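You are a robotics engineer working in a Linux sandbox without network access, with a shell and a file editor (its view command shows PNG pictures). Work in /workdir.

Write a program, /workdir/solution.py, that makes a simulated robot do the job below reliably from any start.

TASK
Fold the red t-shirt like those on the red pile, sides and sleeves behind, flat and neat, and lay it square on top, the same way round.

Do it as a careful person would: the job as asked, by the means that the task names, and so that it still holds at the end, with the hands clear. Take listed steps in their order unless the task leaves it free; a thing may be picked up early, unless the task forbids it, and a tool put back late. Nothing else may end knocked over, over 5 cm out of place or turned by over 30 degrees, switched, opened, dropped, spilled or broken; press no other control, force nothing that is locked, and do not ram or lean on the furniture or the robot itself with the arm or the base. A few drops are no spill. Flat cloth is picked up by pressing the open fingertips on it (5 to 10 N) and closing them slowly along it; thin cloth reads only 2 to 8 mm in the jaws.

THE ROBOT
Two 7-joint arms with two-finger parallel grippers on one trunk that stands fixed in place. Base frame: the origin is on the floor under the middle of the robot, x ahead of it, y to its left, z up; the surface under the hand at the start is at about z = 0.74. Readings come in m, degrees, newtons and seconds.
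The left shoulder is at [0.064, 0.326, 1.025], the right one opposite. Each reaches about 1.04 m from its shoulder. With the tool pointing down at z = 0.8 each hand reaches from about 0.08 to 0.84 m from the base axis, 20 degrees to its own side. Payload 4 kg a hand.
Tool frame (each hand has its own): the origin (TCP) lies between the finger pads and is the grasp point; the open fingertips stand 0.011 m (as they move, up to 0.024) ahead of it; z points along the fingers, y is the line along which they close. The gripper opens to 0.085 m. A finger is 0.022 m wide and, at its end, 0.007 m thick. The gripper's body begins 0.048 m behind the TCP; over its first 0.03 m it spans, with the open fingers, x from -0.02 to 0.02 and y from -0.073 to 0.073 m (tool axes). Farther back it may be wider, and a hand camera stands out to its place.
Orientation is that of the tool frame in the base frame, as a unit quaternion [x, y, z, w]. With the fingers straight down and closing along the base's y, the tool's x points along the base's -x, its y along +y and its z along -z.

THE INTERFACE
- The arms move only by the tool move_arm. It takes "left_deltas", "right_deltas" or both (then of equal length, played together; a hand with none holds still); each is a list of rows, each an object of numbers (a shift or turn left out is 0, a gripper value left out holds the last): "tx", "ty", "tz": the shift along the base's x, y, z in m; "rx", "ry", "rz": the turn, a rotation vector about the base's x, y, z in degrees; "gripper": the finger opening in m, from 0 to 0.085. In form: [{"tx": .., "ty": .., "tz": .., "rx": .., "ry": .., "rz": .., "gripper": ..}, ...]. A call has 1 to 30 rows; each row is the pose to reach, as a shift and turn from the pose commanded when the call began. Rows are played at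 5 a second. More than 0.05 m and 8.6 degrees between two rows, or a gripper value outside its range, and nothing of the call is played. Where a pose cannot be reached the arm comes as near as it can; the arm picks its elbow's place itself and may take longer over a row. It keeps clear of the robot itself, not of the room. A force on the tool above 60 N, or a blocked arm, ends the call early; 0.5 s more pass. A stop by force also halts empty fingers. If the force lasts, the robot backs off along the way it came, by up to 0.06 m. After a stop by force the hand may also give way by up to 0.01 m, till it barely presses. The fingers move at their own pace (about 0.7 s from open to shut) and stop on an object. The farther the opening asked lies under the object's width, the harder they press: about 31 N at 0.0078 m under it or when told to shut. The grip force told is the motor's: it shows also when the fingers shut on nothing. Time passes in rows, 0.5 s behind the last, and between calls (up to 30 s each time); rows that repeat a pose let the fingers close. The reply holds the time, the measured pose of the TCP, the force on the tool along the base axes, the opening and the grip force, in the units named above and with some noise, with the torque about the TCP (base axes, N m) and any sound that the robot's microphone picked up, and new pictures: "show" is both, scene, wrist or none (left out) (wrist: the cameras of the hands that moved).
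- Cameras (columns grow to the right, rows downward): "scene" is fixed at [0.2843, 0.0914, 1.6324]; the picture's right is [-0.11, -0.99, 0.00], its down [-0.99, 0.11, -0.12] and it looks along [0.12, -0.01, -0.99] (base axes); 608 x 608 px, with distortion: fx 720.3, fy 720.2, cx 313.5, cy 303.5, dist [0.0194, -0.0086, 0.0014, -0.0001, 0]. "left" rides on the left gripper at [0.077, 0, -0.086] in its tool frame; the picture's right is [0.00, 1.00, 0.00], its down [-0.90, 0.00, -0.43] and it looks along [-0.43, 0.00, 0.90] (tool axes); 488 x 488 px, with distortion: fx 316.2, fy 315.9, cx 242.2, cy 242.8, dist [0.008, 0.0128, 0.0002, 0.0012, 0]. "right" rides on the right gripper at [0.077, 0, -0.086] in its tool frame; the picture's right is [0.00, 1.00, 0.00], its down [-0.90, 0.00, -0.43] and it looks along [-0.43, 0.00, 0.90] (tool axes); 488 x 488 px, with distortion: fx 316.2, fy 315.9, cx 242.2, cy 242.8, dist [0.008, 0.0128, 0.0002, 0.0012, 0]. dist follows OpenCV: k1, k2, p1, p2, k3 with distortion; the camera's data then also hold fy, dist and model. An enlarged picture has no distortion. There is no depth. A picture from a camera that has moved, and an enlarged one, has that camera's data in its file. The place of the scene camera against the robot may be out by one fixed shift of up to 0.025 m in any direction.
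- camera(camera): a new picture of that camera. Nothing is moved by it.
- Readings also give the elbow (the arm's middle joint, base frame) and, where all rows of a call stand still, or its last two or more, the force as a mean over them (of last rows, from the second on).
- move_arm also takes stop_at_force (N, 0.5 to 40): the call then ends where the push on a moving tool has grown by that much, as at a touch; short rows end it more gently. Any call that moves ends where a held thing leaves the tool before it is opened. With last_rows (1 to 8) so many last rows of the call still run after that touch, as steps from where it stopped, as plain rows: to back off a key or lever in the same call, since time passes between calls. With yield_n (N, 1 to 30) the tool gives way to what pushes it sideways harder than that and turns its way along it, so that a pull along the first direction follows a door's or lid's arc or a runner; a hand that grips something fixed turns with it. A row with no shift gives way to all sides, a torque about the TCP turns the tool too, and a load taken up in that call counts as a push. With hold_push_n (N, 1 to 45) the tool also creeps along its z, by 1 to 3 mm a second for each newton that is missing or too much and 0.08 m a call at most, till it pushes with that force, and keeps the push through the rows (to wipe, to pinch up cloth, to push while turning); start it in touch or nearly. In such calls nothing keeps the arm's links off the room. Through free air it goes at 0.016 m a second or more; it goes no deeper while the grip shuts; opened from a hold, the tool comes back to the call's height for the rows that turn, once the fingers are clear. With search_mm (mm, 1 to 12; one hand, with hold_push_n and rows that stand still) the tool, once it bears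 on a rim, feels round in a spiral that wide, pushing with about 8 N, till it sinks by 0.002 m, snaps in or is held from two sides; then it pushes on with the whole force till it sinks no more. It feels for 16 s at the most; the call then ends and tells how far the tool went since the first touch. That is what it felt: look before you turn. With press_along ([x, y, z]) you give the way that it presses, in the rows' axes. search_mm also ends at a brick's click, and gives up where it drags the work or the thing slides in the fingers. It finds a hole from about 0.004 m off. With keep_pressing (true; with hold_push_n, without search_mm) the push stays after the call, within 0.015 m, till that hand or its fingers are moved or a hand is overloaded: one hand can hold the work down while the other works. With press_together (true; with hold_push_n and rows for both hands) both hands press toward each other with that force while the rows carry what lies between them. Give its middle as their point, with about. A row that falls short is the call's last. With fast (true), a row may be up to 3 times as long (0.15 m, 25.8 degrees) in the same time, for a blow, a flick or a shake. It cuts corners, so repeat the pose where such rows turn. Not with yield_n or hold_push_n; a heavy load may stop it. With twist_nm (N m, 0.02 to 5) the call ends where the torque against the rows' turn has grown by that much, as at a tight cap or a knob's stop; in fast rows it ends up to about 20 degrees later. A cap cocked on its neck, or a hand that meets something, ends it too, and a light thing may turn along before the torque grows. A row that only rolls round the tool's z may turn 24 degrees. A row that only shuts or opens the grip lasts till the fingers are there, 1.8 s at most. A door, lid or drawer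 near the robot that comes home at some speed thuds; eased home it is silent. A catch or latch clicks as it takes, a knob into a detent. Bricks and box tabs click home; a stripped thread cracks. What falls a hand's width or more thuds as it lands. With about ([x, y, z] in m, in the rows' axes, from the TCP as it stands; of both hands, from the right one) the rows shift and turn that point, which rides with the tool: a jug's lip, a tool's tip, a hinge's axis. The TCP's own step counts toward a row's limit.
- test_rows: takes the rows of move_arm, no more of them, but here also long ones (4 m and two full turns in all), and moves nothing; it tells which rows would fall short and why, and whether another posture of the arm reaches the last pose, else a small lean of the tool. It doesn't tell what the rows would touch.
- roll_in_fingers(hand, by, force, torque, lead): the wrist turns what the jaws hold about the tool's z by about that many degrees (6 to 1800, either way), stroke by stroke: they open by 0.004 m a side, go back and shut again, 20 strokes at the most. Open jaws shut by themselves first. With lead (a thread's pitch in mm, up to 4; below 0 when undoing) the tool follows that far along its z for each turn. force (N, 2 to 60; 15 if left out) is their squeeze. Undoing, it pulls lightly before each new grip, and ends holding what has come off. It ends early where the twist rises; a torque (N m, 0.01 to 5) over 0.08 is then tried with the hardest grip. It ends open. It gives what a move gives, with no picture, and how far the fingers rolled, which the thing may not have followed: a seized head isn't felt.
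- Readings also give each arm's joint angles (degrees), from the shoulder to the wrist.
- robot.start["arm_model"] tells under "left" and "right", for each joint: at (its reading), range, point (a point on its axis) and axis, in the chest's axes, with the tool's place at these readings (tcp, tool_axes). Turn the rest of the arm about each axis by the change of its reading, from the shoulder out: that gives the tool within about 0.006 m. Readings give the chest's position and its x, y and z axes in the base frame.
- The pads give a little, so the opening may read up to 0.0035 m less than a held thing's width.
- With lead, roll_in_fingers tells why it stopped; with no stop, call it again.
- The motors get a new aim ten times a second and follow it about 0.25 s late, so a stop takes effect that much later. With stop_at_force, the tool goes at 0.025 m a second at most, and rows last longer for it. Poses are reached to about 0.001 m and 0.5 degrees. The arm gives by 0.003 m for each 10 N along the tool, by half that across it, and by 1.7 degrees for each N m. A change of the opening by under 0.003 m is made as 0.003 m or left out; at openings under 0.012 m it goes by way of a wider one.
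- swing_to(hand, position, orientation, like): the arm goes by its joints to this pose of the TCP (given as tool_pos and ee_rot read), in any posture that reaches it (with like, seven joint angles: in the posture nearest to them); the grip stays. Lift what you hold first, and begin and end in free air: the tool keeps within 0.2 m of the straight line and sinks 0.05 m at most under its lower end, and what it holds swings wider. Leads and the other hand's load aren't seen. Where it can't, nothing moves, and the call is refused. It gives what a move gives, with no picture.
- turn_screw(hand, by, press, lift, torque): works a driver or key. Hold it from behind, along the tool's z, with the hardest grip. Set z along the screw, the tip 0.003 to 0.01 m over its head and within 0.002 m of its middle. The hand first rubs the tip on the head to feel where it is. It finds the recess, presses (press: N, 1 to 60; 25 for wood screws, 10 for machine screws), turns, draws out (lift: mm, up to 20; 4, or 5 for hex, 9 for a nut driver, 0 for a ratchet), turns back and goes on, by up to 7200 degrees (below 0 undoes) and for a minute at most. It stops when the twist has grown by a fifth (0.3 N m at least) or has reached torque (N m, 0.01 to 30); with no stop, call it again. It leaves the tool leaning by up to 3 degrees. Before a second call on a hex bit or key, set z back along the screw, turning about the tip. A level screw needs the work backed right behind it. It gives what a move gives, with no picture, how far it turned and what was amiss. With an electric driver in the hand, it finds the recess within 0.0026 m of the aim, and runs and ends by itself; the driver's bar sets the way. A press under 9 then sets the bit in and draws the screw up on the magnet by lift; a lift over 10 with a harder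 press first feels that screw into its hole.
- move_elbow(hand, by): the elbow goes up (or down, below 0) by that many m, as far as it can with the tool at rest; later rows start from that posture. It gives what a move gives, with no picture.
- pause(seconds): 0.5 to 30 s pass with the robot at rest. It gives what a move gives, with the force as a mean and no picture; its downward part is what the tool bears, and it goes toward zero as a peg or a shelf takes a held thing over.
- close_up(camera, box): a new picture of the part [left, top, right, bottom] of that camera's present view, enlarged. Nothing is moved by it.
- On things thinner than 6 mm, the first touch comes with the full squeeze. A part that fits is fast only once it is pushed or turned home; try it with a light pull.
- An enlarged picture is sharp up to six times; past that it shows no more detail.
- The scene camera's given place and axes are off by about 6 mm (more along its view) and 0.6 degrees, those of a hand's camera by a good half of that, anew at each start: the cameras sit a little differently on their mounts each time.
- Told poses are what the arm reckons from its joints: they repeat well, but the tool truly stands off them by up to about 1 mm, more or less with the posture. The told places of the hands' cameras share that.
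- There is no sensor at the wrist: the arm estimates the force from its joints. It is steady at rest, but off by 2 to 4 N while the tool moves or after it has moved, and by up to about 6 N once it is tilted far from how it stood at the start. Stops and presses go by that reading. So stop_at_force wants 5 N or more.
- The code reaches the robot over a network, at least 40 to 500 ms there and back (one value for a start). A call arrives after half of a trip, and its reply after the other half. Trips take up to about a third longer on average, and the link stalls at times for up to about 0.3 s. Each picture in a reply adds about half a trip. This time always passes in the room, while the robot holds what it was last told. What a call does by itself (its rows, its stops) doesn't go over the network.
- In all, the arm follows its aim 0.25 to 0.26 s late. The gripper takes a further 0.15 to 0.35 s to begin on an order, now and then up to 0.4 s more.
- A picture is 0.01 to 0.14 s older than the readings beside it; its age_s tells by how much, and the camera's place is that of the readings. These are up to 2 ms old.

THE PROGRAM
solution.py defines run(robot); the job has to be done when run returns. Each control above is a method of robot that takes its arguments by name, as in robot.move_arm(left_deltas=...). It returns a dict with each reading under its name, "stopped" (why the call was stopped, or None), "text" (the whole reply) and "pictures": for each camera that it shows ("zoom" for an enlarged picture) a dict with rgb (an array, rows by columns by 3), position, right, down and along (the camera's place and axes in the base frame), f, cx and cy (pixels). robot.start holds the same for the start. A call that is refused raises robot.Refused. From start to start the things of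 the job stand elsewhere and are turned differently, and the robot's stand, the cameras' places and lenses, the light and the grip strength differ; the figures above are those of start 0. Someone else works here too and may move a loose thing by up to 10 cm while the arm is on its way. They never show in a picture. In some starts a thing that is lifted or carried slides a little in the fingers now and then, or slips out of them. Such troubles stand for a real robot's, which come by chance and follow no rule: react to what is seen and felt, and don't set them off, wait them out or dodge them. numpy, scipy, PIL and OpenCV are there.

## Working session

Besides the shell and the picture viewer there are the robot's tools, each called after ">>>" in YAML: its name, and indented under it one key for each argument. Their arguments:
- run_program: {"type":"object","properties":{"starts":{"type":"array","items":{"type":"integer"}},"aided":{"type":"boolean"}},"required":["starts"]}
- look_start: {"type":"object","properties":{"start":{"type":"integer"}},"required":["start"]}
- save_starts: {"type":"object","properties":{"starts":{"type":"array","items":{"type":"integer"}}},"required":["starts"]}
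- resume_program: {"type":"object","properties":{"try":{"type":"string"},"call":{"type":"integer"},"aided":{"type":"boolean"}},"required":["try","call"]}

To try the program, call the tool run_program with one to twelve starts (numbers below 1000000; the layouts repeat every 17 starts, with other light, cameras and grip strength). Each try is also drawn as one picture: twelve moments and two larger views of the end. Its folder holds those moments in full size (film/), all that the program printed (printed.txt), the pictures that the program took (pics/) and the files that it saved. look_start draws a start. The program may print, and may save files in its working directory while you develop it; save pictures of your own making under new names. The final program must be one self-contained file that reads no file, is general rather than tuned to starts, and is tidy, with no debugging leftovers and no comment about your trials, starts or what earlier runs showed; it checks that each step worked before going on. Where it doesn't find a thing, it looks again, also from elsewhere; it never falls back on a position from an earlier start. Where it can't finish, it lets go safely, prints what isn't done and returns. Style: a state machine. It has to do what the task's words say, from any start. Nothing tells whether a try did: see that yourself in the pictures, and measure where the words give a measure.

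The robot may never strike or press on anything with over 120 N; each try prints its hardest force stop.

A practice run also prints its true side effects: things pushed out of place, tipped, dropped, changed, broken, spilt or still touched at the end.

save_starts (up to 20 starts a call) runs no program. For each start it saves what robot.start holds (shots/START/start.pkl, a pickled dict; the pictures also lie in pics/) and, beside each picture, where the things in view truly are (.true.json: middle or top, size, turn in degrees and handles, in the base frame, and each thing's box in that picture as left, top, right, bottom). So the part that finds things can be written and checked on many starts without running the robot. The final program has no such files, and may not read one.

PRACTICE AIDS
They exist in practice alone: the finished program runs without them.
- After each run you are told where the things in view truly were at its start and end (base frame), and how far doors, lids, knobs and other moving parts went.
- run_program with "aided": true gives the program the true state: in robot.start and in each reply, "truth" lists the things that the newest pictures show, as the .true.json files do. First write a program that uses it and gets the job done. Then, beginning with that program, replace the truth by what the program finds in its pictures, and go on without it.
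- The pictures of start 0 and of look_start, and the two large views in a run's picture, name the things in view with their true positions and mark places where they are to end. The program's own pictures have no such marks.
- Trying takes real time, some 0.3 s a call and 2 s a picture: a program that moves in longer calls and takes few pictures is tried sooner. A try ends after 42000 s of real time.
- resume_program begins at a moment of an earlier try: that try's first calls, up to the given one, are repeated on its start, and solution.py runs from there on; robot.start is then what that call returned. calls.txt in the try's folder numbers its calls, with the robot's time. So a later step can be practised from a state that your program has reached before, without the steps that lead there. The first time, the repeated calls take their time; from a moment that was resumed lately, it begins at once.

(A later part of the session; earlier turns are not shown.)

```bash
cd /workdir; ls; wc -l src/*.py dev/*.py; cat src/a_head.py src/b_arms.py
```

```text
dev
pics
runs
shots
solution.py
src
start0
   59 src/a_head.py
  210 src/b_arms.py
  373 src/c_see.py
  194 src/d_cell.py
  246 src/e_job.py
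    4 dev/cfg.py
   16 dev/col.py
   11 dev/e1.py
   26 dev/e2.py
   16 dev/e3.py
  109 dev/fake.py
   29 dev/fit.py
   11 dev/grid.py
   67 dev/lib.py
    3 dev/matplotlib_free.py
   12 dev/mont.py
   22 dev/ortho.py
   19 dev/ov.py
   17 dev/sv.py
   17 dev/t2.py
   11 dev/t_h2.py
   12 dev/t_heap.py
   13 dev/t_pile.py
   17 dev/t_table.py
   20 dev/vis.py
  104 dev/wrap.py
 1638 total
"""Unfolds a crumpled t-shirt, folds it like those on the pile and lays it on top."""
import cv2
import numpy as np
from scipy import ndimage, optimize
from scipy.spatial.transform import Rotation

HANDS = ("left", "right")
OPEN = 0.085
FINGERS_DOWN = Rotation.from_quat([0, 1, 0, 0])


class Setback(Exception):
    """A step did not work; the state machine looks again and goes on from what it sees."""


class Missed(Setback):
    """A pinch got no cloth; nothing was lifted, so the step can be tried again."""


class Stuck(Setback):
    """An arm did not get where it was sent."""


class GiveUp(Exception):
    """The job cannot be finished."""


def norm(v):
    return np.linalg.norm(v, axis=-1)


def unit(v):
    v = np.asarray(v, float)
    return v / max(norm(v), 1e-9)


def heading(v):
    return float(np.degrees(np.arctan2(v[1], v[0])))


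def toward(degrees):
    return np.array([np.cos(np.radians(degrees)), np.sin(np.radians(degrees))])


def left_of(v):
    return np.array([-v[1], v[0]])


def wrap(degrees, period=360.0):
    return (degrees + period / 2) % period - period / 2


def at(xy, z):
    return np.array([xy[0], xy[1], z], float)


def other(hand):
    return HANDS[hand == "left"]


# ---------------------------------------------------------------- moving

def finger_reach(opening):
    """How far the fingertips stand ahead of the TCP: they swing forward as they close."""
    return np.sqrt(0.0578 ** 2 - (opening / 2 - 0.0054) ** 2) - 0.0333


class Pose:
    """A place for the TCP. `yaw` turns the hand about its fingers (at 180 they close along y,
    with the camera on the far side); `lean` tilts the fingers away from the shoulder and
    `tilt` toward a direction on the table, in degrees."""

    def __init__(self, pos, yaw=None, grip=None, lean=0.0, tilt=(0.0, 0.0)):
        self.pos = np.array(pos, float)
        self.yaw, self.grip, self.lean = yaw, grip, lean
        self.tilt = np.array(tilt, float)

    def but(self, **changes):
        return Pose(**{**vars(self), **changes})

    def raised(self, by):
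        return self.but(pos=self.pos + [0, 0, by])

    def blend(self, goal, t):
        def mix(a, b):
            return a + (b - a) * t
        return Pose(mix(self.pos, goal.pos), mix(self.yaw, goal.yaw), goal.grip,
                    mix(self.lean, goal.lean), mix(self.tilt, goal.tilt))


class Arm:
    """What one arm can reach, and how its hand has to lean to get there."""

    def __init__(self, model, chest):
        points = np.array(model["point"])
        self.shoulder = np.array([*points[0][:2], points[1][2]]) + chest
        self.upper = norm(points[3] - points[1])
        self.fore = norm(points[5] - points[3])
        self.hand = norm(np.array(model["tcp"]) - points[5])

    def radius(self, xy):
        return norm(np.asarray(xy)[..., :2] - self.shoulder[:2])

    def azimuth(self, xy):
        return heading(np.asarray(xy)[:2] - self.shoulder[:2])

    def spare(self, pos):
        """How much farther the stretched arm could reach."""
        return self.upper + self.fore + self.hand - 0.025 - norm(np.asarray(pos) - self.shoulder)

    def strain(self, pos, tilts):
        """How far elbow and wrist would be beyond their easy ranges with each of these tilts."""
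        angle = np.radians(norm(tilts))
        fingers = np.column_stack([np.radians(tilts) * np.sinc(angle / np.pi)[:, None], -np.cos(angle)])
        wrist = pos - self.shoulder - self.hand * fingers
        out, span = norm(wrist[:, :2]) + 1e-9, norm(wrist)
        cosine = (span ** 2 + self.fore ** 2 - self.upper ** 2) / (2 * span * self.fore)
        slope = np.arctan2(wrist[:, 2], out) - np.arccos(np.clip(cosine, -1, 1))
        forearm = np.column_stack([wrist[:, :2] * (np.cos(slope) / out)[:, None], np.sin(slope)])
        bend = np.degrees(np.arccos(np.clip((forearm * fingers).sum(1), -1, 1)))
        return np.maximum.reduce([span - (self.upper + self.fore - 0.018), 0.275 - span, (bend - 106) / 300, 0 * span])

    def easy_tilt(self, pose):
        """The pose's tilt, leant in or out as far as the arm needs."""
        extra = np.arange(-60, 135, 0.25)
        tilts = pose.tilt + (pose.lean + extra)[:, None] * toward(self.azimuth(pose.pos))
        return tilts[np.argmin(self.strain(pose.pos, tilts) + 1e-6 * np.abs(extra))]

    def orientation(self, pose):
        tilt = np.radians(self.easy_tilt(pose))
        return (Rotation.from_rotvec([tilt[1], -tilt[0], 0])
                * Rotation.from_euler("z", pose.yaw, degrees=True) * FINGERS_DOWN)

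    def overlook(self, xy, z, level):
        """A pose at height z from which the hand's camera sees this place past the fingers."""
        out = toward(self.azimuth(xy))
        for radius in np.arange(max(self.radius(xy), 0.27), 0.24, -0.02):
            pos = at(self.shoulder[:2] + radius * out, z)
            lean = self.easy_tilt(Pose(pos)) @ out
            slant = np.degrees(np.arctan2(self.radius(xy) - radius - 0.04, z + 0.1 - level))
            if self.spare(pos) > 0.03 and lean <= slant + 16:
                break
        return Pose(pos, self.yaw_for(xy), OPEN, lean=max(lean, slant + 14))

    def yaw_for(self, xy, wish=None):
        """The yaw nearest to `wish` that the wrist allows there; by default the middle of its range."""
        middle = self.azimuth(xy) + 180
        return middle if wish is None else float(np.clip(wish, middle - 145, middle + 145))


class Arms:
    """Both arms, moved together through lists of poses."""

    def __init__(self, robot):
        self.robot = robot
        self.reading = dict(robot.start)
        chest = np.array(robot.start["chest position"])
        self.arm = {h: Arm(robot.start["arm_model"][h], chest) for h in HANDS}
        self.pose = {}
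        self.sent = {}

    def __getitem__(self, hand):
        return self.arm[hand]

    def pos(self, hand):
        return np.array(self.reading[hand + "_tool_pos"], float)

    def rot(self, hand):
        return Rotation.from_quat(self.reading[hand + "_ee_rot"])

    def width(self, hand):
        return self.reading[hand + "_width"]

    def force(self, hand):
        return np.array(self.reading[hand + "_contact_force"], float)

    def swing(self, hand, pose):
        """Goes to the pose with the elbow up and the wrist's joints near their middles."""
        turn = self.arm[hand].orientation(pose)
        like = [-self.arm[hand].azimuth(pose.pos), 0, 0, 65, 0, 95, 0]
        self.reading.update(self.robot.swing_to(hand=hand, position=pose.pos.tolist(),
                                                orientation=turn.as_quat().tolist(), like=like))
        self.pose[hand] = pose.but(grip=self.width(hand))
        self.sent[hand] = (pose.pos, turn)

    def _leg(self, starts, goals, step, turn):
        """Rows from one pose to the next, for all hands in step."""
        fine = np.linspace(0, 1, 25)
        need = np.zeros(len(fine) - 1)
        for hand, goal in goals.items():
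            poses = [starts[hand].blend(goal, t) for t in fine]
            turns = Rotation.concatenate([self.arm[hand].orientation(p) for p in poses])
            angles = np.degrees((turns[1:] * turns[:-1].inv()).magnitude())
            shift = norm(goal.pos - starts[hand].pos) / len(need)
            need = np.maximum(need, np.maximum(angles / turn, shift / step))
        total = np.concatenate([[0], np.cumsum(need + 1e-9)])
        count = max(1, int(np.ceil(total[-1] - 1e-3)))
        times = np.interp(np.linspace(0, total[-1], count + 1)[1:], total, fine)
        return [{h: starts[h].blend(goals[h], t) for h in goals} for t in times]

    def rows(self, ways, step, turn):
        now = {h: self.pose[h] for h in ways}
        rows = []
        for k in range(max(map(len, ways.values()))):
            goals = {}
            for hand, way in ways.items():
                goal = way[min(k, len(way) - 1)]
                goals[hand] = goal.but(yaw=now[hand].yaw if goal.yaw is None else goal.yaw,
                                       grip=now[hand].grip if goal.grip is None else goal.grip)
            rows += self._leg(now, goals, step[min(k, len(step) - 1)], turn)
            now = goals
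        return rows

    def move(self, ways, step=0.048, turn=14, rest=0, **options):
        """Moves the hands through their poses, `step` m a row (one value, or one for each leg).
        Returns the reason if the call was stopped on the way, else None."""
        ways = {h: w if isinstance(w, list) else [w] for h, w in ways.items()}
        rows = self.rows(ways, np.atleast_1d(step), 6.5 if "stop_at_force" in options else turn)
        rows += [rows[-1]] * rest
        show = options.pop("show", "none")
        for first in range(0, len(rows), 30):
            part = rows[first:first + 30]
            stop = self._play(part, show=show if first + 30 >= len(rows) else "none", **options)
            if stop:
                return stop
        return None

    def _play(self, rows, **options):
        deltas, fast = {}, False
        for hand in rows[0]:
            base_pos, base_turn = last_pos, last_turn = self.sent[hand]
            deltas[hand + "_deltas"] = []
            for pose in (row[hand] for row in rows):
                turn = self.arm[hand].orientation(pose)
                fast |= bool(norm(pose.pos - last_pos) > 0.0495
                             or np.degrees((turn * last_turn.inv()).magnitude()) > 8.4)
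                last_pos, last_turn = pose.pos, turn
                values = [*(pose.pos - base_pos), *(turn * base_turn.inv()).as_rotvec(degrees=True),
                          np.clip(pose.grip, 0, OPEN)]
                deltas[hand + "_deltas"].append(
                    dict(zip(("tx", "ty", "tz", "rx", "ry", "rz", "gripper"), map(float, values))))
        if fast:
            options["fast"] = True
        reply = self.robot.move_arm(**deltas, **options)
        self.reading.update(reply)
        stop = reply["stopped"]
        if not stop and any(norm(self.pos(hand) - pose.pos) > 0.035 for hand, pose in rows[-1].items()):
            stop = "a hand fell short"
        for hand, pose in rows[-1].items():
            if stop:
                turn = self.rot(hand).inv()
                pose = min([row[hand] for row in reversed(rows)] + [self.pose[hand]],
                           key=lambda p: norm(p.pos - self.pos(hand))
                           + 0.1 * (self.arm[hand].orientation(p) * turn).magnitude())
                pose = pose.but(pos=self.pos(hand))
            self.pose[hand] = pose
            loaded = norm(self.force(hand)) > 6 and not stop
            self.sent[hand] = ((pose.pos, self.arm[hand].orientation(pose)) if loaded
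                               else (self.pos(hand), self.rot(hand)))
        return stop

    def pictures(self, hands):
        """The hand cameras' pictures of the last call, each with its gripper's opening."""
        shown = self.reading["pictures"]
        return [dict(shown[hand], opening=self.width(hand)) for hand in hands]

    def holds(self, hand):
        return 0.0008 < self.width(hand) < 0.03 and self.pose[hand].grip == 0
```

```bash
cd /workdir; cat src/c_see.py
```

```text
# ---------------------------------------------------------------- seeing

def redness(rgb):
    rgb = cv2.GaussianBlur(rgb.astype(np.float32), (0, 0), 0.7)
    return (rgb[..., 0] - rgb[..., 1]) / (rgb[..., 0] + rgb[..., 1] + 12)


def project(picture, points):
    """Pixels of points in the base frame; far outside for those behind the camera."""
    offset = np.asarray(points) - np.asarray(picture["position"])
    depth = offset @ np.asarray(picture["along"])
    x = offset @ np.asarray(picture["right"]) / np.maximum(depth, 1e-3)
    y = offset @ np.asarray(picture["down"]) / np.maximum(depth, 1e-3)
    k = picture.get("dist")
    if k is not None:
        r2 = np.minimum(x * x + y * y, 2.0)
        scale = 1 + k[0] * r2 + k[1] * r2 * r2
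        x, y = (x * scale + 2 * k[2] * x * y + k[3] * (r2 + 2 * x * x),
                y * scale + 2 * k[3] * x * y + k[2] * (r2 + 2 * y * y))
    pixels = np.stack([picture["f"] * x + picture["cx"],
                       picture.get("fy", picture["f"]) * y + picture["cy"]], -1)
    return np.where((depth > 0.02)[..., None], np.clip(pixels, -1e4, 1e4), -1e4)


def past_fingers(picture):
    """A weight for each pixel of a hand camera: none where the gripper is in the way."""
    rows, cols = picture["rgb"].shape[:2]
    x = np.abs(np.arange(cols) - picture["cx"])[None, :] / picture["f"]
    y = (np.arange(rows) - picture["cy"])[:, None] / picture["f"]
    gap = 0.29 - 4.0 * (OPEN - picture.get("opening", OPEN))
    free = (y < 0.115) | ((x < gap) & (y < 0.52)) | (x > 0.52 + 1.1 * (y - 0.115))
    free[[0, -1], :] = False
    free[:, [0, -1]] = False
    return np.minimum(cv2.distanceTransform(free.astype(np.uint8), cv2.DIST_L2, 3) / 30, 1)


def disc(radius):
    size = 2 * max(int(round(radius)), 1) + 1
    return cv2.getStructuringElement(cv2.MORPH_ELLIPSE, (size, size))


class TopView:
    """Pictures of the hand cameras, laid together on a level plane at height z."""

    def __init__(self, pictures, z, low=(0.0, -1.3), high=(1.3, 1.3), cell=0.003):
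        self.low, self.cell = np.array(low, float), cell
        self.xy = np.stack(np.meshgrid(*(np.arange(a, b, cell) for a, b in zip(low, high)),
                                       indexing="ij"), -1)
        points = np.dstack([self.xy, np.full(self.xy.shape[:2], z)])
        self.layers = []
        for picture in pictures:
            pixels = project(picture, points).astype(np.float32)
            planes = np.dstack([redness(picture["rgb"]), picture["rgb"].mean(2),
                                past_fingers(picture)]).astype(np.float32)
            red, grey, weight = cv2.split(cv2.remap(planes, pixels, None, cv2.INTER_LINEAR))
            ray = points - np.asarray(picture["position"])
            weight = weight * (ray[..., 2] ** 2 / norm(ray) ** 3) ** 2
            self.layers.append((red, grey, weight))
        total = sum(weight for _, _, weight in self.layers)
        self.seen = total > 0
        self.red = sum(red * weight for red, _, weight in self.layers) / (total + 1e-12)
        self.grey = sum(grey * weight for _, grey, weight in self.layers) / (total + 1e-12)

    def sample(self, plane, points, order=1):
        index = (np.asarray(points, float) - self.low) / self.cell
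        return ndimage.map_coordinates(np.asarray(plane, np.float32), np.moveaxis(index, -1, 0).reshape(2, -1),
                                       order=order).reshape(index.shape[:-1])

    def grow(self, mask, by):
        change = cv2.dilate if by > 0 else cv2.erode
        return change(mask.astype(np.uint8), disc(abs(by) / self.cell)) > 0

    def blobs(self, table=None, without=None, least=0.004):
        """The red things in view, largest first."""
        level = 0.28
        if table is not None:
            margin = table.margin(self.xy)
            level = np.where(margin > 0.012, 0.19, np.where(margin > -0.08, 0.29, 9))
        red = self.red > level
        if without is not None:
            red &= ~without
        speck = 0.004 if table is None else self.cell
        red = self.grow(self.grow(red, -speck), speck)
        labels, count = ndimage.label(red)
        sizes = ndimage.sum(red, labels, range(1, count + 1)) * self.cell ** 2
        return [Blob(self, labels == k + 1) for k in np.argsort(-sizes) if sizes[k] > least]


class Blob:
    """One red thing in a top view, with the pale print on it."""

    def __init__(self, view, red):
        self.view = view
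        self.mask = ndimage.binary_fill_holes(view.grow(view.grow(red, 0.006), -0.006) | red)
        self.points = view.xy[self.mask]
        self.area = len(self.points) * view.cell ** 2
        self.centre = self.points.mean(0)
        contours, _ = cv2.findContours(self.mask.astype(np.uint8), cv2.RETR_EXTERNAL, cv2.CHAIN_APPROX_NONE)
        self.outline = view.low + max(contours, key=len)[:, 0, ::-1] * view.cell
        inside = self.mask.astype(np.uint8)
        signed = cv2.distanceTransform(inside, cv2.DIST_L2, 5) - cv2.distanceTransform(1 - inside, cv2.DIST_L2, 5)
        self.signed = (signed - 0.5 * np.sign(signed)) * view.cell
        self.whole = bool(view.seen[view.grow(self.mask, 0.01)].all())
        pale = (view.grow(self.mask, -0.008) & (view.red < 0.6 * np.median(view.red[red]))
                & (view.grey > 1.3 * np.median(view.grey[red])))
        self.print_points = view.xy[pale]
        self.print_area = len(self.print_points) * view.cell ** 2

    def tip(self, way):
        """The corner that reaches farthest along `way`, the way from it into the cloth, and
        whether the view ends there."""
        tip = self.outline[np.argmax(self.outline @ way)]
        inward = unit(self.points[norm(self.points - tip) < 0.04].mean(0) - tip)
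        cut = self.view.sample(self.view.seen, tip + 0.008 * np.array([way, -inward])).min() < 0.5
        return tip, inward, bool(cut)

    def sharpest(self, penalty):
        """The corner that stands out most, but for a `penalty` on the places of the outline."""
        size = 2 * int(0.03 / self.view.cell) + 1
        kernel = disc(size // 2).astype(np.float32)
        fill = self.view.sample(cv2.filter2D(self.mask.astype(np.float32), -1, kernel / kernel.sum()), self.outline)
        return self.outline[np.argmin(fill - 1.5 * norm(self.outline - self.centre) + penalty)]

    def grip_for(self, tip, opening):
        """Where to pinch this corner, and the way into the cloth, so that the fingers get no other cloth."""
        place = self.points[norm(self.points - tip) < 0.021].mean(0)
        inward = heading(self.points[norm(self.points - tip) < 0.03].mean(0) - tip)

        def foreign(angle):
            way = toward(angle)
            fingers = [place + 0.012 * way + side * (opening / 2 + 0.007) * left_of(way) for side in (1, -1)]
            return self.depth(fingers).max() + 1e-4 * abs(angle - inward)
        return place, toward(min(inward + np.arange(-30, 31, 5), key=foreign))

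    def depth(self, points):
        """The distance of the points from the outline, positive inside."""
        index = np.clip((np.asarray(points) - self.view.low) / self.view.cell, 0, np.array(self.mask.shape) - 1.001)
        return self.view.sample(self.signed, self.view.low + index * self.view.cell)

    def edge(self, start, way):
        """Where a ray from inside leaves the cloth."""
        points = start + np.arange(0, 0.8, 0.001)[:, None] * way
        inside = self.depth(points) > 0
        if not inside.any():
            raise Setback("the cloth is not where it was laid")
        first = inside.argmax()
        return points[first + np.append(inside[first:], False).argmin() - 1]


class Frame:
    """Axes on the table: `along` runs to the right and `back` away from the robot."""

    def __init__(self, corner, back):
        self.corner, self.back, self.along = corner, back, -left_of(back)

    def point(self, along, back):
        return self.corner + np.multiply.outer(along, self.along) + np.multiply.outer(back, self.back)

    def local(self, xy):
        offset = np.asarray(xy)[..., :2] - self.corner
        return offset @ self.along, offset @ self.back


class Table(Frame):
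    """The table top, from its near left corner."""

    def __init__(self, corner, back, depth):
        super().__init__(corner, back)
        self.depth = depth

    def margin(self, xy):
        along, back = self.local(xy)
        return np.minimum(along, np.minimum(back, self.depth - back))


def find_table(view, inside):
    """The table under the point `inside`, and whether its left end was seen."""
    edge = []
    for red, grey, weight in view.layers:
        seen = view.grow(weight > 0, -0.01) & ~view.grow(view.grow(red > 0.3, -0.006), 0.03)
        top = view.grow(view.grow((red < 0.11) & (grey > 95), -0.012), 0.012)
        edge.append(view.xy[seen & top & ~view.grow(top, -view.cell)])
    edge = np.concatenate(edge)
    best = (0, None, None)
    for angle in np.arange(-65, 65, 0.25):
        back = toward(angle)
        counts, bins = np.histogram(edge @ back, np.arange(0.1, max(inside @ back - 0.05, 0.15), 0.004))
        counts = np.convolve(counts, [1, 2, 1], "same")
        if counts.max() > best[0]:
            best = (counts.max(), back, bins[counts.argmax()] + 0.002)
    if best[0] * view.cell < 0.5:
        return None, False
    _, back, near = best
    along = -left_of(back)

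    def first_edge(start, way, across):
        """How far from `start` the first straight step in brightness lies, and whether there is one."""
        steps = np.arange(0, 1.4, view.cell)
        points = start + steps[:, None, None] * way + across[None, :, None] * left_of(way)
        strength = np.zeros(len(steps) - 4)
        seen_to = 0.0
        for red, grey, weight in view.layers:
            valid = view.sample(view.grow(weight > 0, -0.01) & ~view.grow(red > 0.3, 0.02), points) > 0.9
            value = np.log(view.sample(grey, points) + 10)
            change = np.where(valid[4:] & valid[:-4], value[4:] - value[:-4], np.nan)
            enough = np.isfinite(change).sum(1) > 0.4 * len(across)
            if enough.any():
                low, high = np.nanpercentile(change[enough], [25, 75], axis=1)
                strength[enough] = np.maximum(strength[enough], np.maximum(low, -high))
                seen_to = max(seen_to, steps[2:-2][enough].max())
        found = np.flatnonzero(strength > 0.05)
        if not len(found):
            return seen_to, False
        return steps[2 + found[0] + strength[found[0]:found[0] + 5].argmax()], True

    foot = inside + (near - inside @ back) * back
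    across = np.arange(-0.22, 0.22, 0.01)
    depth = 0.5 + first_edge(foot + 0.5 * back - 0.15 * along, back, across)[0]
    to_left, left_seen = first_edge(foot + 0.33 * back, -along, across)
    return Table(foot - to_left * along, back, depth), left_seen


class Packet:
    """A folded shirt seen from above: its middle, the way to its collar and its size."""

    def __init__(self, centre, up, width, length):
        self.centre, self.up, self.width, self.length = np.array(centre), np.array(up), width, length
        self.side = left_of(self.up)

    def point(self, up, side):
        return self.centre + up * self.up + side * self.side

    def local(self, xy):
        offset = np.asarray(xy)[..., :2] - self.centre
        return offset @ self.up, offset @ self.side

    def corners(self):
        return np.array([self.point(u * self.length / 2, s * self.width / 2)
                         for u, s in ((1, 1), (1, -1), (-1, -1), (-1, 1))])

    def distance(self, xy):
        """From its edge, negative inside."""
        up, side = self.local(xy)
        up, side = np.abs(up) - self.length / 2, np.abs(side) - self.width / 2
        return np.hypot(np.maximum(up, 0), np.maximum(side, 0)) + np.minimum(np.maximum(up, side), 0)

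    def moved(self, by):
        return Packet(self.centre + by, self.up, self.width, self.length)


def fit_packet(blob, up=None):
    """The rectangle along the blob's sides and fold that ends at the collar's points. Unless
    `up` says roughly where the collar is, it is at the end whose edge is the more jagged."""
    centre, size, angle = cv2.minAreaRect(blob.outline.astype(np.float32))
    if (size[0] < size[1]) if up is None else abs(toward(angle) @ up) < 0.7:
        size, angle = size[::-1], angle + 90
    packet = Packet(centre, toward(angle), size[1], size[0])
    along, across = packet.local(blob.outline)
    roughness = []
    for end in (1, -1):
        rim = (end * along > packet.length / 2 - 0.045) & (np.abs(across) < 0.4 * packet.width)
        curve = np.polyfit(across[rim], along[rim], 2) if rim.sum() > 10 else [0]
        roughness.append(np.std(along[rim] - np.polyval(curve, across[rim])) if rim.any() else 0)
    if roughness[1] > roughness[0] if up is None else packet.up @ up < 0:
        angle, along = angle + 180, -along
    body = blob.outline[along < packet.length / 2 - 0.06]

    def build(p):
        top = np.array(centre) + size[0] * toward(angle) / 2
        way = toward(p[0])
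        return Packet(top + p[1] * left_of(way) - p[3] / 2 * way, way, p[2], p[3])

    packet = build(optimize.least_squares(lambda p: build(p).distance(body), [angle, 0, size[1], size[0]],
                                          loss="soft_l1", f_scale=0.003, x_scale=[100, 1, 1, 1]).x)
    along, across = packet.local(blob.outline)
    points = [along[(np.abs(sign * across - 0.07) < 0.05)].max(initial=0) for sign in (1, -1)]
    extra = np.mean(points) - packet.length / 2
    packet = Packet(packet.point(extra / 2, 0), packet.up, packet.width, packet.length + extra)
    packet.misfit = float(np.mean(np.abs(packet.distance(body))))
    return packet


def along_line(*corners):
    return np.concatenate([np.linspace(a, b, max(round(norm(np.subtract(b, a)) / 0.014), 1), endpoint=False)
                           for a, b in zip(corners, corners[1:])])


class Pattern:
    """One half of the flat shirt, laid somewhere on the table. Its places are given from the
    middle of the hem, out to the side and up to the collar."""

    HEM, ARMPIT, CUFF, SLEEVE = (0.252, 0.0), (0.25, 0.423), (0.293, 0.408), (0.368, 0.527)
    SHOULDER, NECK = (0.206, 0.628), (0.075, 0.688)
    COLLAR = along_line((-0.097, 0.672), (-0.075, 0.688), (-0.04, 0.674), (0.0, 0.67), (0.04, 0.674), NECK, (0.097, 0.672))
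    TOP = np.concatenate([COLLAR, COLLAR, along_line((0.097, 0.672), SHOULDER, (0.28, 0.582))])
    ARM = along_line((0.28, 0.582), SLEEVE, CUFF, ARMPIT, (0.25, 0.3))
    FOOT = along_line((0.06, 0.0), HEM, (0.252, 0.22))
    BODY = np.array([(out, up) for out in (0.02, 0.1, 0.18) for up in np.arange(0.3, 0.62, 0.06)])

    def __init__(self, origin, angle, mirror):
        self.origin, self.angle, self.mirror = np.array(origin), angle, mirror
        self.up = toward(angle)
        self.out = mirror * left_of(self.up)

    def point(self, place):
        return self.origin + np.asarray(place) @ np.array([self.out, self.up])

    def misfit(self, blob, rim, shifts=np.zeros(2)):
        """The mean distance of this part of the pattern's edge from the outline."""
        return np.minimum(np.abs(blob.depth(self.point(rim) + shifts[..., None, :])), 0.02).mean(-1)

    def uncovered(self, blob, places, shifts=np.zeros(2)):
        return np.clip(-blob.depth(self.point(places) + shifts[..., None, :]), 0, 0.02).mean(-1)

    def refined(self, blob, rim):
        pivot = rim.mean(0)

        def build(p):
            turned = Pattern((0, 0), self.angle + np.degrees(p[2] / 0.2), self.mirror)
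            return Pattern(self.point(pivot) + p[:2] - turned.point(pivot), turned.angle, self.mirror)

        def residual(p):
            return np.append(blob.depth(build(p).point(rim)), 0.1 * p)

        return build(optimize.least_squares(residual, np.zeros(3), loss="cauchy", f_scale=0.005, max_nfev=25,
                                            jac=lambda p: optimize.approx_fprime(p, residual, 0.001)).x)


class Side:
    """One side of the shirt as it lies: `top` is the pattern fitted to collar and shoulder,
    `foot` the one fitted to the hem's corner (None if that does not lie open)."""

    def __init__(self, blob, top):
        self.top = top
        expected = top.point(Pattern.HEM)
        near = blob.outline[norm(blob.outline - expected) < 0.2]
        self.corner, self.foot = None, None
        self.doubt = (top.misfit(blob, Pattern.TOP) + 0.3 * top.misfit(blob, Pattern.ARM)
                      + top.uncovered(blob, Pattern.BODY))
        if not len(near):
            self.doubt += 0.02
            return
        self.corner = near[np.argmax(near @ (0.5 * top.out - top.up))]
        self.doubt += 0.03 * norm(self.corner - expected)
        offsets = np.array([(out, up) for out in np.arange(-0.04, 0.07, 0.01) for up in np.arange(-0.06, 0.04, 0.01)])
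        guesses = []
        for angle in top.angle + np.arange(-40, 41, 4):
            foot = Pattern((0, 0), angle, top.mirror)
            shifts = self.corner - foot.point(Pattern.HEM - offsets)
            misfit = foot.misfit(blob, Pattern.FOOT, shifts) + foot.uncovered(blob, [(0.2, 0.05), (0.1, 0.05)], shifts)
            guesses.append((misfit.min(), Pattern(shifts[misfit.argmin()], angle, top.mirror)))
        foot = min(guesses, key=lambda guess: guess[0])[1].refined(blob, Pattern.FOOT)
        if foot.misfit(blob, Pattern.FOOT) < 0.0045:
            self.foot = foot


def find_sides(blob):
    """The places where a side of the pattern fits the blob's outline, the surest first."""
    anchors = blob.outline[::max(int(0.006 / blob.view.cell), 1)]
    guesses = []
    for mirror in (1, -1):
        for angle in range(0, 360, 4):
            top = Pattern((0, 0), angle, mirror)
            shifts = anchors - top.point(Pattern.NECK)
            misfit = (top.misfit(blob, Pattern.TOP, shifts) + 0.3 * top.misfit(blob, Pattern.ARM[::2], shifts)
                      + top.uncovered(blob, Pattern.BODY[::2], shifts))
            guesses.append((misfit.min(), Pattern(shifts[misfit.argmin()], angle, mirror)))
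    tops = []
    for _, top in sorted(guesses, key=lambda guess: guess[0]):
        if len(tops) < 5 and all(t.mirror != top.mirror or norm(t.point(t.NECK) - top.point(t.NECK)) > 0.04 for t in tops):
            tops.append(top)
    return sorted((Side(blob, top.refined(blob, Pattern.TOP)) for top in tops), key=lambda side: side.doubt)
```

```bash
cd /workdir; cat src/d_cell.py
```

```text
# ---------------------------------------------------------------- skills

class Bench:
    """The work place as far as it is known, and what the hands can do there."""

    def __init__(self, robot):
        self.arms = Arms(robot)
        self.level = 0.74
        self.table = None
        self.pile = None
        self.twist = {}

    def above(self, xy, height):
        return at(xy, self.level + height)

    def room(self, xy):
        """The distance from the table's edges and from the pile."""
        return np.minimum(self.table.margin(xy), self.pile.distance(xy))

    def places(self, step=0.015):
        along, back = np.meshgrid(np.arange(0.0, 1.4, step), np.arange(0.0, self.table.depth, step))
        return self.table.point(along.ravel(), back.ravel())

    def beyond(self, hand, xy, radius):
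        """How far the places lie outside the region in which that hand works with ease."""
        arm = self.arms[hand]
        r, offset = arm.radius(xy), xy - arm.shoulder[:2]
        across = offset[..., 1] * (-1 if hand == "left" else 1)
        limits = [r - radius, 0.28 - r, np.minimum(0.27 - xy[..., 0], 0.6 - np.abs(xy[..., 1])),
                  0.37 * across - 0.93 * offset[..., 0], self.table.local(xy)[1] - self.table.depth + 0.1]
        return np.maximum(limits, 0).sum(0)

    def aside(self, hand):
        """A pose out of the other hand's way."""
        arm = self.arms[hand]
        pos = self.above(arm.shoulder[:2] + ([0.33, 0.0] if hand == "left" else [0.3, -0.32]), 0.45)
        return Pose(pos, arm.yaw_for(pos), OPEN, lean=10)

    def go(self, ways, step=0.09, **options):
        """A move that has to arrive, with everything still in the hands that were to keep it."""
        holding = [hand for hand in HANDS if self.arms.holds(hand)]
        stop = self.arms.move(ways, step, **options)
        for hand in holding:
            if self.arms.pose[hand].grip == 0 and not self.arms.holds(hand):
                raise Setback(f"the cloth slipped out of the {hand} hand")
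        if stop and "stop_at_force" not in options:
            raise Stuck(stop)
        return stop

    @staticmethod
    def through(*stations):
        """The ways of the hands through stations, each of which has a pose for every hand."""
        return {hand: [station[hand] for station in stations] for hand in stations[0]}

    def look(self, targets, height=0.52, **others):
        """Pictures of places on the table, one for each hand named."""
        poses = {hand: self.arms[hand].overlook(xy, self.level + height, self.level) for hand, xy in targets.items()}
        self.go({**poses, **others}, step=0.12, show="wrist")
        return self.arms.pictures(targets)

    def cloth(self, pictures, near, reach=0.5, height=0.003, cell=0.003):
        """The shirt, or its part around `near`, as these pictures show it."""
        view = TopView(pictures, self.level + height, near - reach, near + reach, cell)
        blobs = view.blobs(self.table, self.pile.distance(view.xy) < 0.025, least=0.0006)
        if not blobs:
            raise Setback("no cloth in view")
        return min(blobs, key=lambda blob: norm(blob.points - near).min() - 2 * blob.area)

    def pinch_pose(self, hand, xy, inward, opening, yaw=None):
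        """The pose at which both fingertips touch the table around xy. They close across `inward`
        as nearly as the arm's reach allows, with the hand turned about as `yaw` if that is given."""
        arm = self.arms[hand]
        near = arm.yaw_for(xy) if yaw is None else yaw
        wish = near + wrap(heading(inward) - near, 180)
        turns, leans = (grid.ravel() for grid in np.meshgrid(np.arange(-90, 91, 3.0), np.arange(-50, 51, 1.0)))
        middle = arm.yaw_for(xy)
        yaws = np.clip(wish + turns, middle - 145, middle + 145)
        tilts = leans[:, None] * toward(yaws).T
        strain = arm.strain(self.above(xy, finger_reach(opening)), tilts)
        best = np.argmin(np.abs(yaws - wish) + 1.2 * np.abs(leans) + 1e5 * strain)
        if strain[best] > 0.005:
            raise Setback("the cloth lies out of reach")
        lean = np.radians(abs(leans[best]))
        back = finger_reach(opening) * np.sin(lean) - min(0.057 * lean, 0.008)
        pos = self.above(xy - back * unit(tilts[best]), finger_reach(opening) * np.cos(lean) + 0.011 * np.sin(lean))
        return Pose(pos, yaws[best], opening, tilt=tilts[best])

    def pinch(self, places, opening=0.04, thick=0.002, yaws=None):
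        """Presses the open fingertips on the cloth and shuts them slowly along it. `places` holds
        for each hand the point and the way in which the cloth is to leave the fingers."""
        arms = self.arms
        poses = {hand: self.pinch_pose(hand, xy, inward, opening, (yaws or {}).get(hand))
                 for hand, (xy, inward) in places.items()}
        self.go({hand: [pose.raised(thick + 0.05), pose.raised(thick + 0.012)] for hand, pose in poses.items()},
                step=[0.09, 0.04])
        ways = {}
        grips = np.linspace(opening, 0, int(np.ceil(opening / 0.011)) + 1)[1:]
        for hand, pose in poses.items():
            if not self.go({hand: pose.raised(-0.014)}, 0.005, stop_at_force=6):
                raise Setback("the fingers did not meet the table")
            self.twist[hand] = pose.yaw - heading(places[hand][1])
            ways[hand] = [arms.pose[hand].raised(finger_reach(grip) - finger_reach(opening) - 0.002
                                                 + 0.0006 * (k % 2)).but(grip=grip) for k, grip in enumerate(grips)]
        self.go(ways, step=0.04, rest=3)
        if not all(arms.holds(hand) for hand in places):
            self.release(places)
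            raise Missed("the fingers pinched nothing")

    def pinch_tip(self, hand, tip, way):
        """Looks closely at a corner of the cloth that points along `way`, and pinches it."""
        for _ in range(3):
            pose = self.pinch_pose(hand, tip, way, OPEN)
            self.go({hand: pose.but(pos=pose.pos - 0.13 * self.arms[hand].orientation(pose).apply([0, 0, 1]))},
                    show="wrist")
            blob = self.cloth(self.arms.pictures([hand]), tip, reach=0.14, height=0.006, cell=0.0015)
            tip, inward, cut = blob.tip(way)
            if not cut:
                return self.pinch({hand: (tip + 0.022 * inward, inward)}, thick=0.004)
        raise Setback("the corner is not where it was seen")

    def release(self, hands, opening=0.035, rise=0.1):
        """Opens the fingers where they are and draws them back off the cloth."""
        ways = {}
        for hand in hands:
            pose = self.arms.pose[hand]
            away = unit([0, 0, 1] - self.arms.rot(hand).apply([0, 0, 1])) * (pose.pos[2] < self.level + 0.3)
            ways[hand] = [pose.but(pos=pose.pos + way * away, grip=opening)
                          for way in (0.001, 0.002, 0.003, 0.005, 0.025, rise)]
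        self.go(ways, step=[0.04] * 5 + [0.08])

    def lift(self, hands, height=0.04):
        return {hand: self.arms.pose[hand].raised(height) for hand in hands}

    def carrying(self, hand, xy, height, pull):
        """A pose for a hand that holds cloth, turned so that the cloth leaves it along `pull`."""
        now = self.arms.pose[hand].yaw
        return Pose(self.above(xy, height),
                    self.arms[hand].yaw_for(xy, now + wrap(heading(pull) + self.twist[hand] - now)))

    def abreast(self, middle, along, span, height):
        """Poses of both hands that hold cloth between them; `along` runs from the left to the right one."""
        return {hand: self.carrying(hand, middle - sign * span / 2 * along, height, sign * along)
                for hand, sign in zip(HANDS, (1, -1))}

    def span(self):
        return norm(self.arms.pose["right"].pos - self.arms.pose["left"].pos)

    def tension(self):
        """How hard the cloth between the hands pulls them together."""
        way = unit(self.arms.pos("right") - self.arms.pos("left"))
        return float((self.arms.force("left") - self.arms.force("right")) @ way / 2)

    def plan_lane(self, way, span, hang, reach):
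        """Where to lay cloth that hangs from both hands, moving away from the robot (`way` 1) or
        toward it (-1). Gives a frame at the middle of the held edge and how far the hands can travel."""
        ends = dict(zip(HANDS, (-span / 2, span / 2)))
        origins = self.places()
        plans = []
        for angle in range(-60, 61, 5):
            lanes = Frame(origins, toward(heading(self.table.back) + angle))
            cost = 0.0004 * abs(angle) + 1.5 * np.maximum(0.03 - self.room(lanes.point(0, -way * hang)), 0)
            for hand, end in ends.items():
                for along, into, radius, weight in ((end, 0, reach, 2), (end, 0.29, 0.72, 1), (end, hang - 0.12, 0.9, 2),
                                                    (end, hang, 0.9, 0.5), (0, 0.14, 0.62, 0.3), (end, hang / 2, 0, 0.02)):
                    cost += weight * self.beyond(hand, lanes.point(along, -way * into), radius)
                for extra, into in ((0.02, 0), (0.045, 0.15), (0.02, 0.4)):
                    cost += 3 * np.maximum(0.025 - self.room(lanes.point(end + np.sign(end) * extra, -way * into)), 0)
            plans.append((cost.min(), Frame(origins[cost.argmin()], lanes.back)))
        lane = min(plans, key=lambda plan: plan[0])[1]
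        travels = np.arange(hang, 0.3, -0.01)
        excess = sum(self.beyond(hand, lane.point(end + 0 * travels, -way * travels), 0.92) for hand, end in ends.items())
        return lane, travels[np.argmin(excess)]

    def hang_and_lay(self, way, span, hang, reach=0.85, drop=0.035):
        """Lifts the cloth by the two pinches, spreads it and lays it down so that it trails
        behind the hands. Gives the middle of the laid cloth."""
        lane, travel = self.plan_lane(way, span, hang, reach)

        def poses(into, height, span):
            return self.abreast(lane.point(0, -way * into), lane.along, span, height)
        safe = min(span, max(self.span() + 0.01, span - 0.12))
        self.go(self.through(self.lift(HANDS), poses(travel, hang, safe)), step=[0.04, 0.075], rest=2 * (safe == span))
        for _ in range(2):
            if self.span() > span - 0.003 or not self.go(poses(travel, hang, span), 0.01, stop_at_force=6):
                break
            if self.tension() > 3.5:
                break
        span = self.span() - np.clip((self.tension() - 4) / 400, 0, 0.03)
        self.go(self.through(poses(travel - 0.03, hang - 0.03, span), poses(min(travel - 0.04, 0.4), 0.41, span),
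                             poses(0.03, drop + 0.025, span), poses(0, drop, span)), step=self.pace)
        self.release(HANDS)
        return lane.point(0, -way * 0.22)
```

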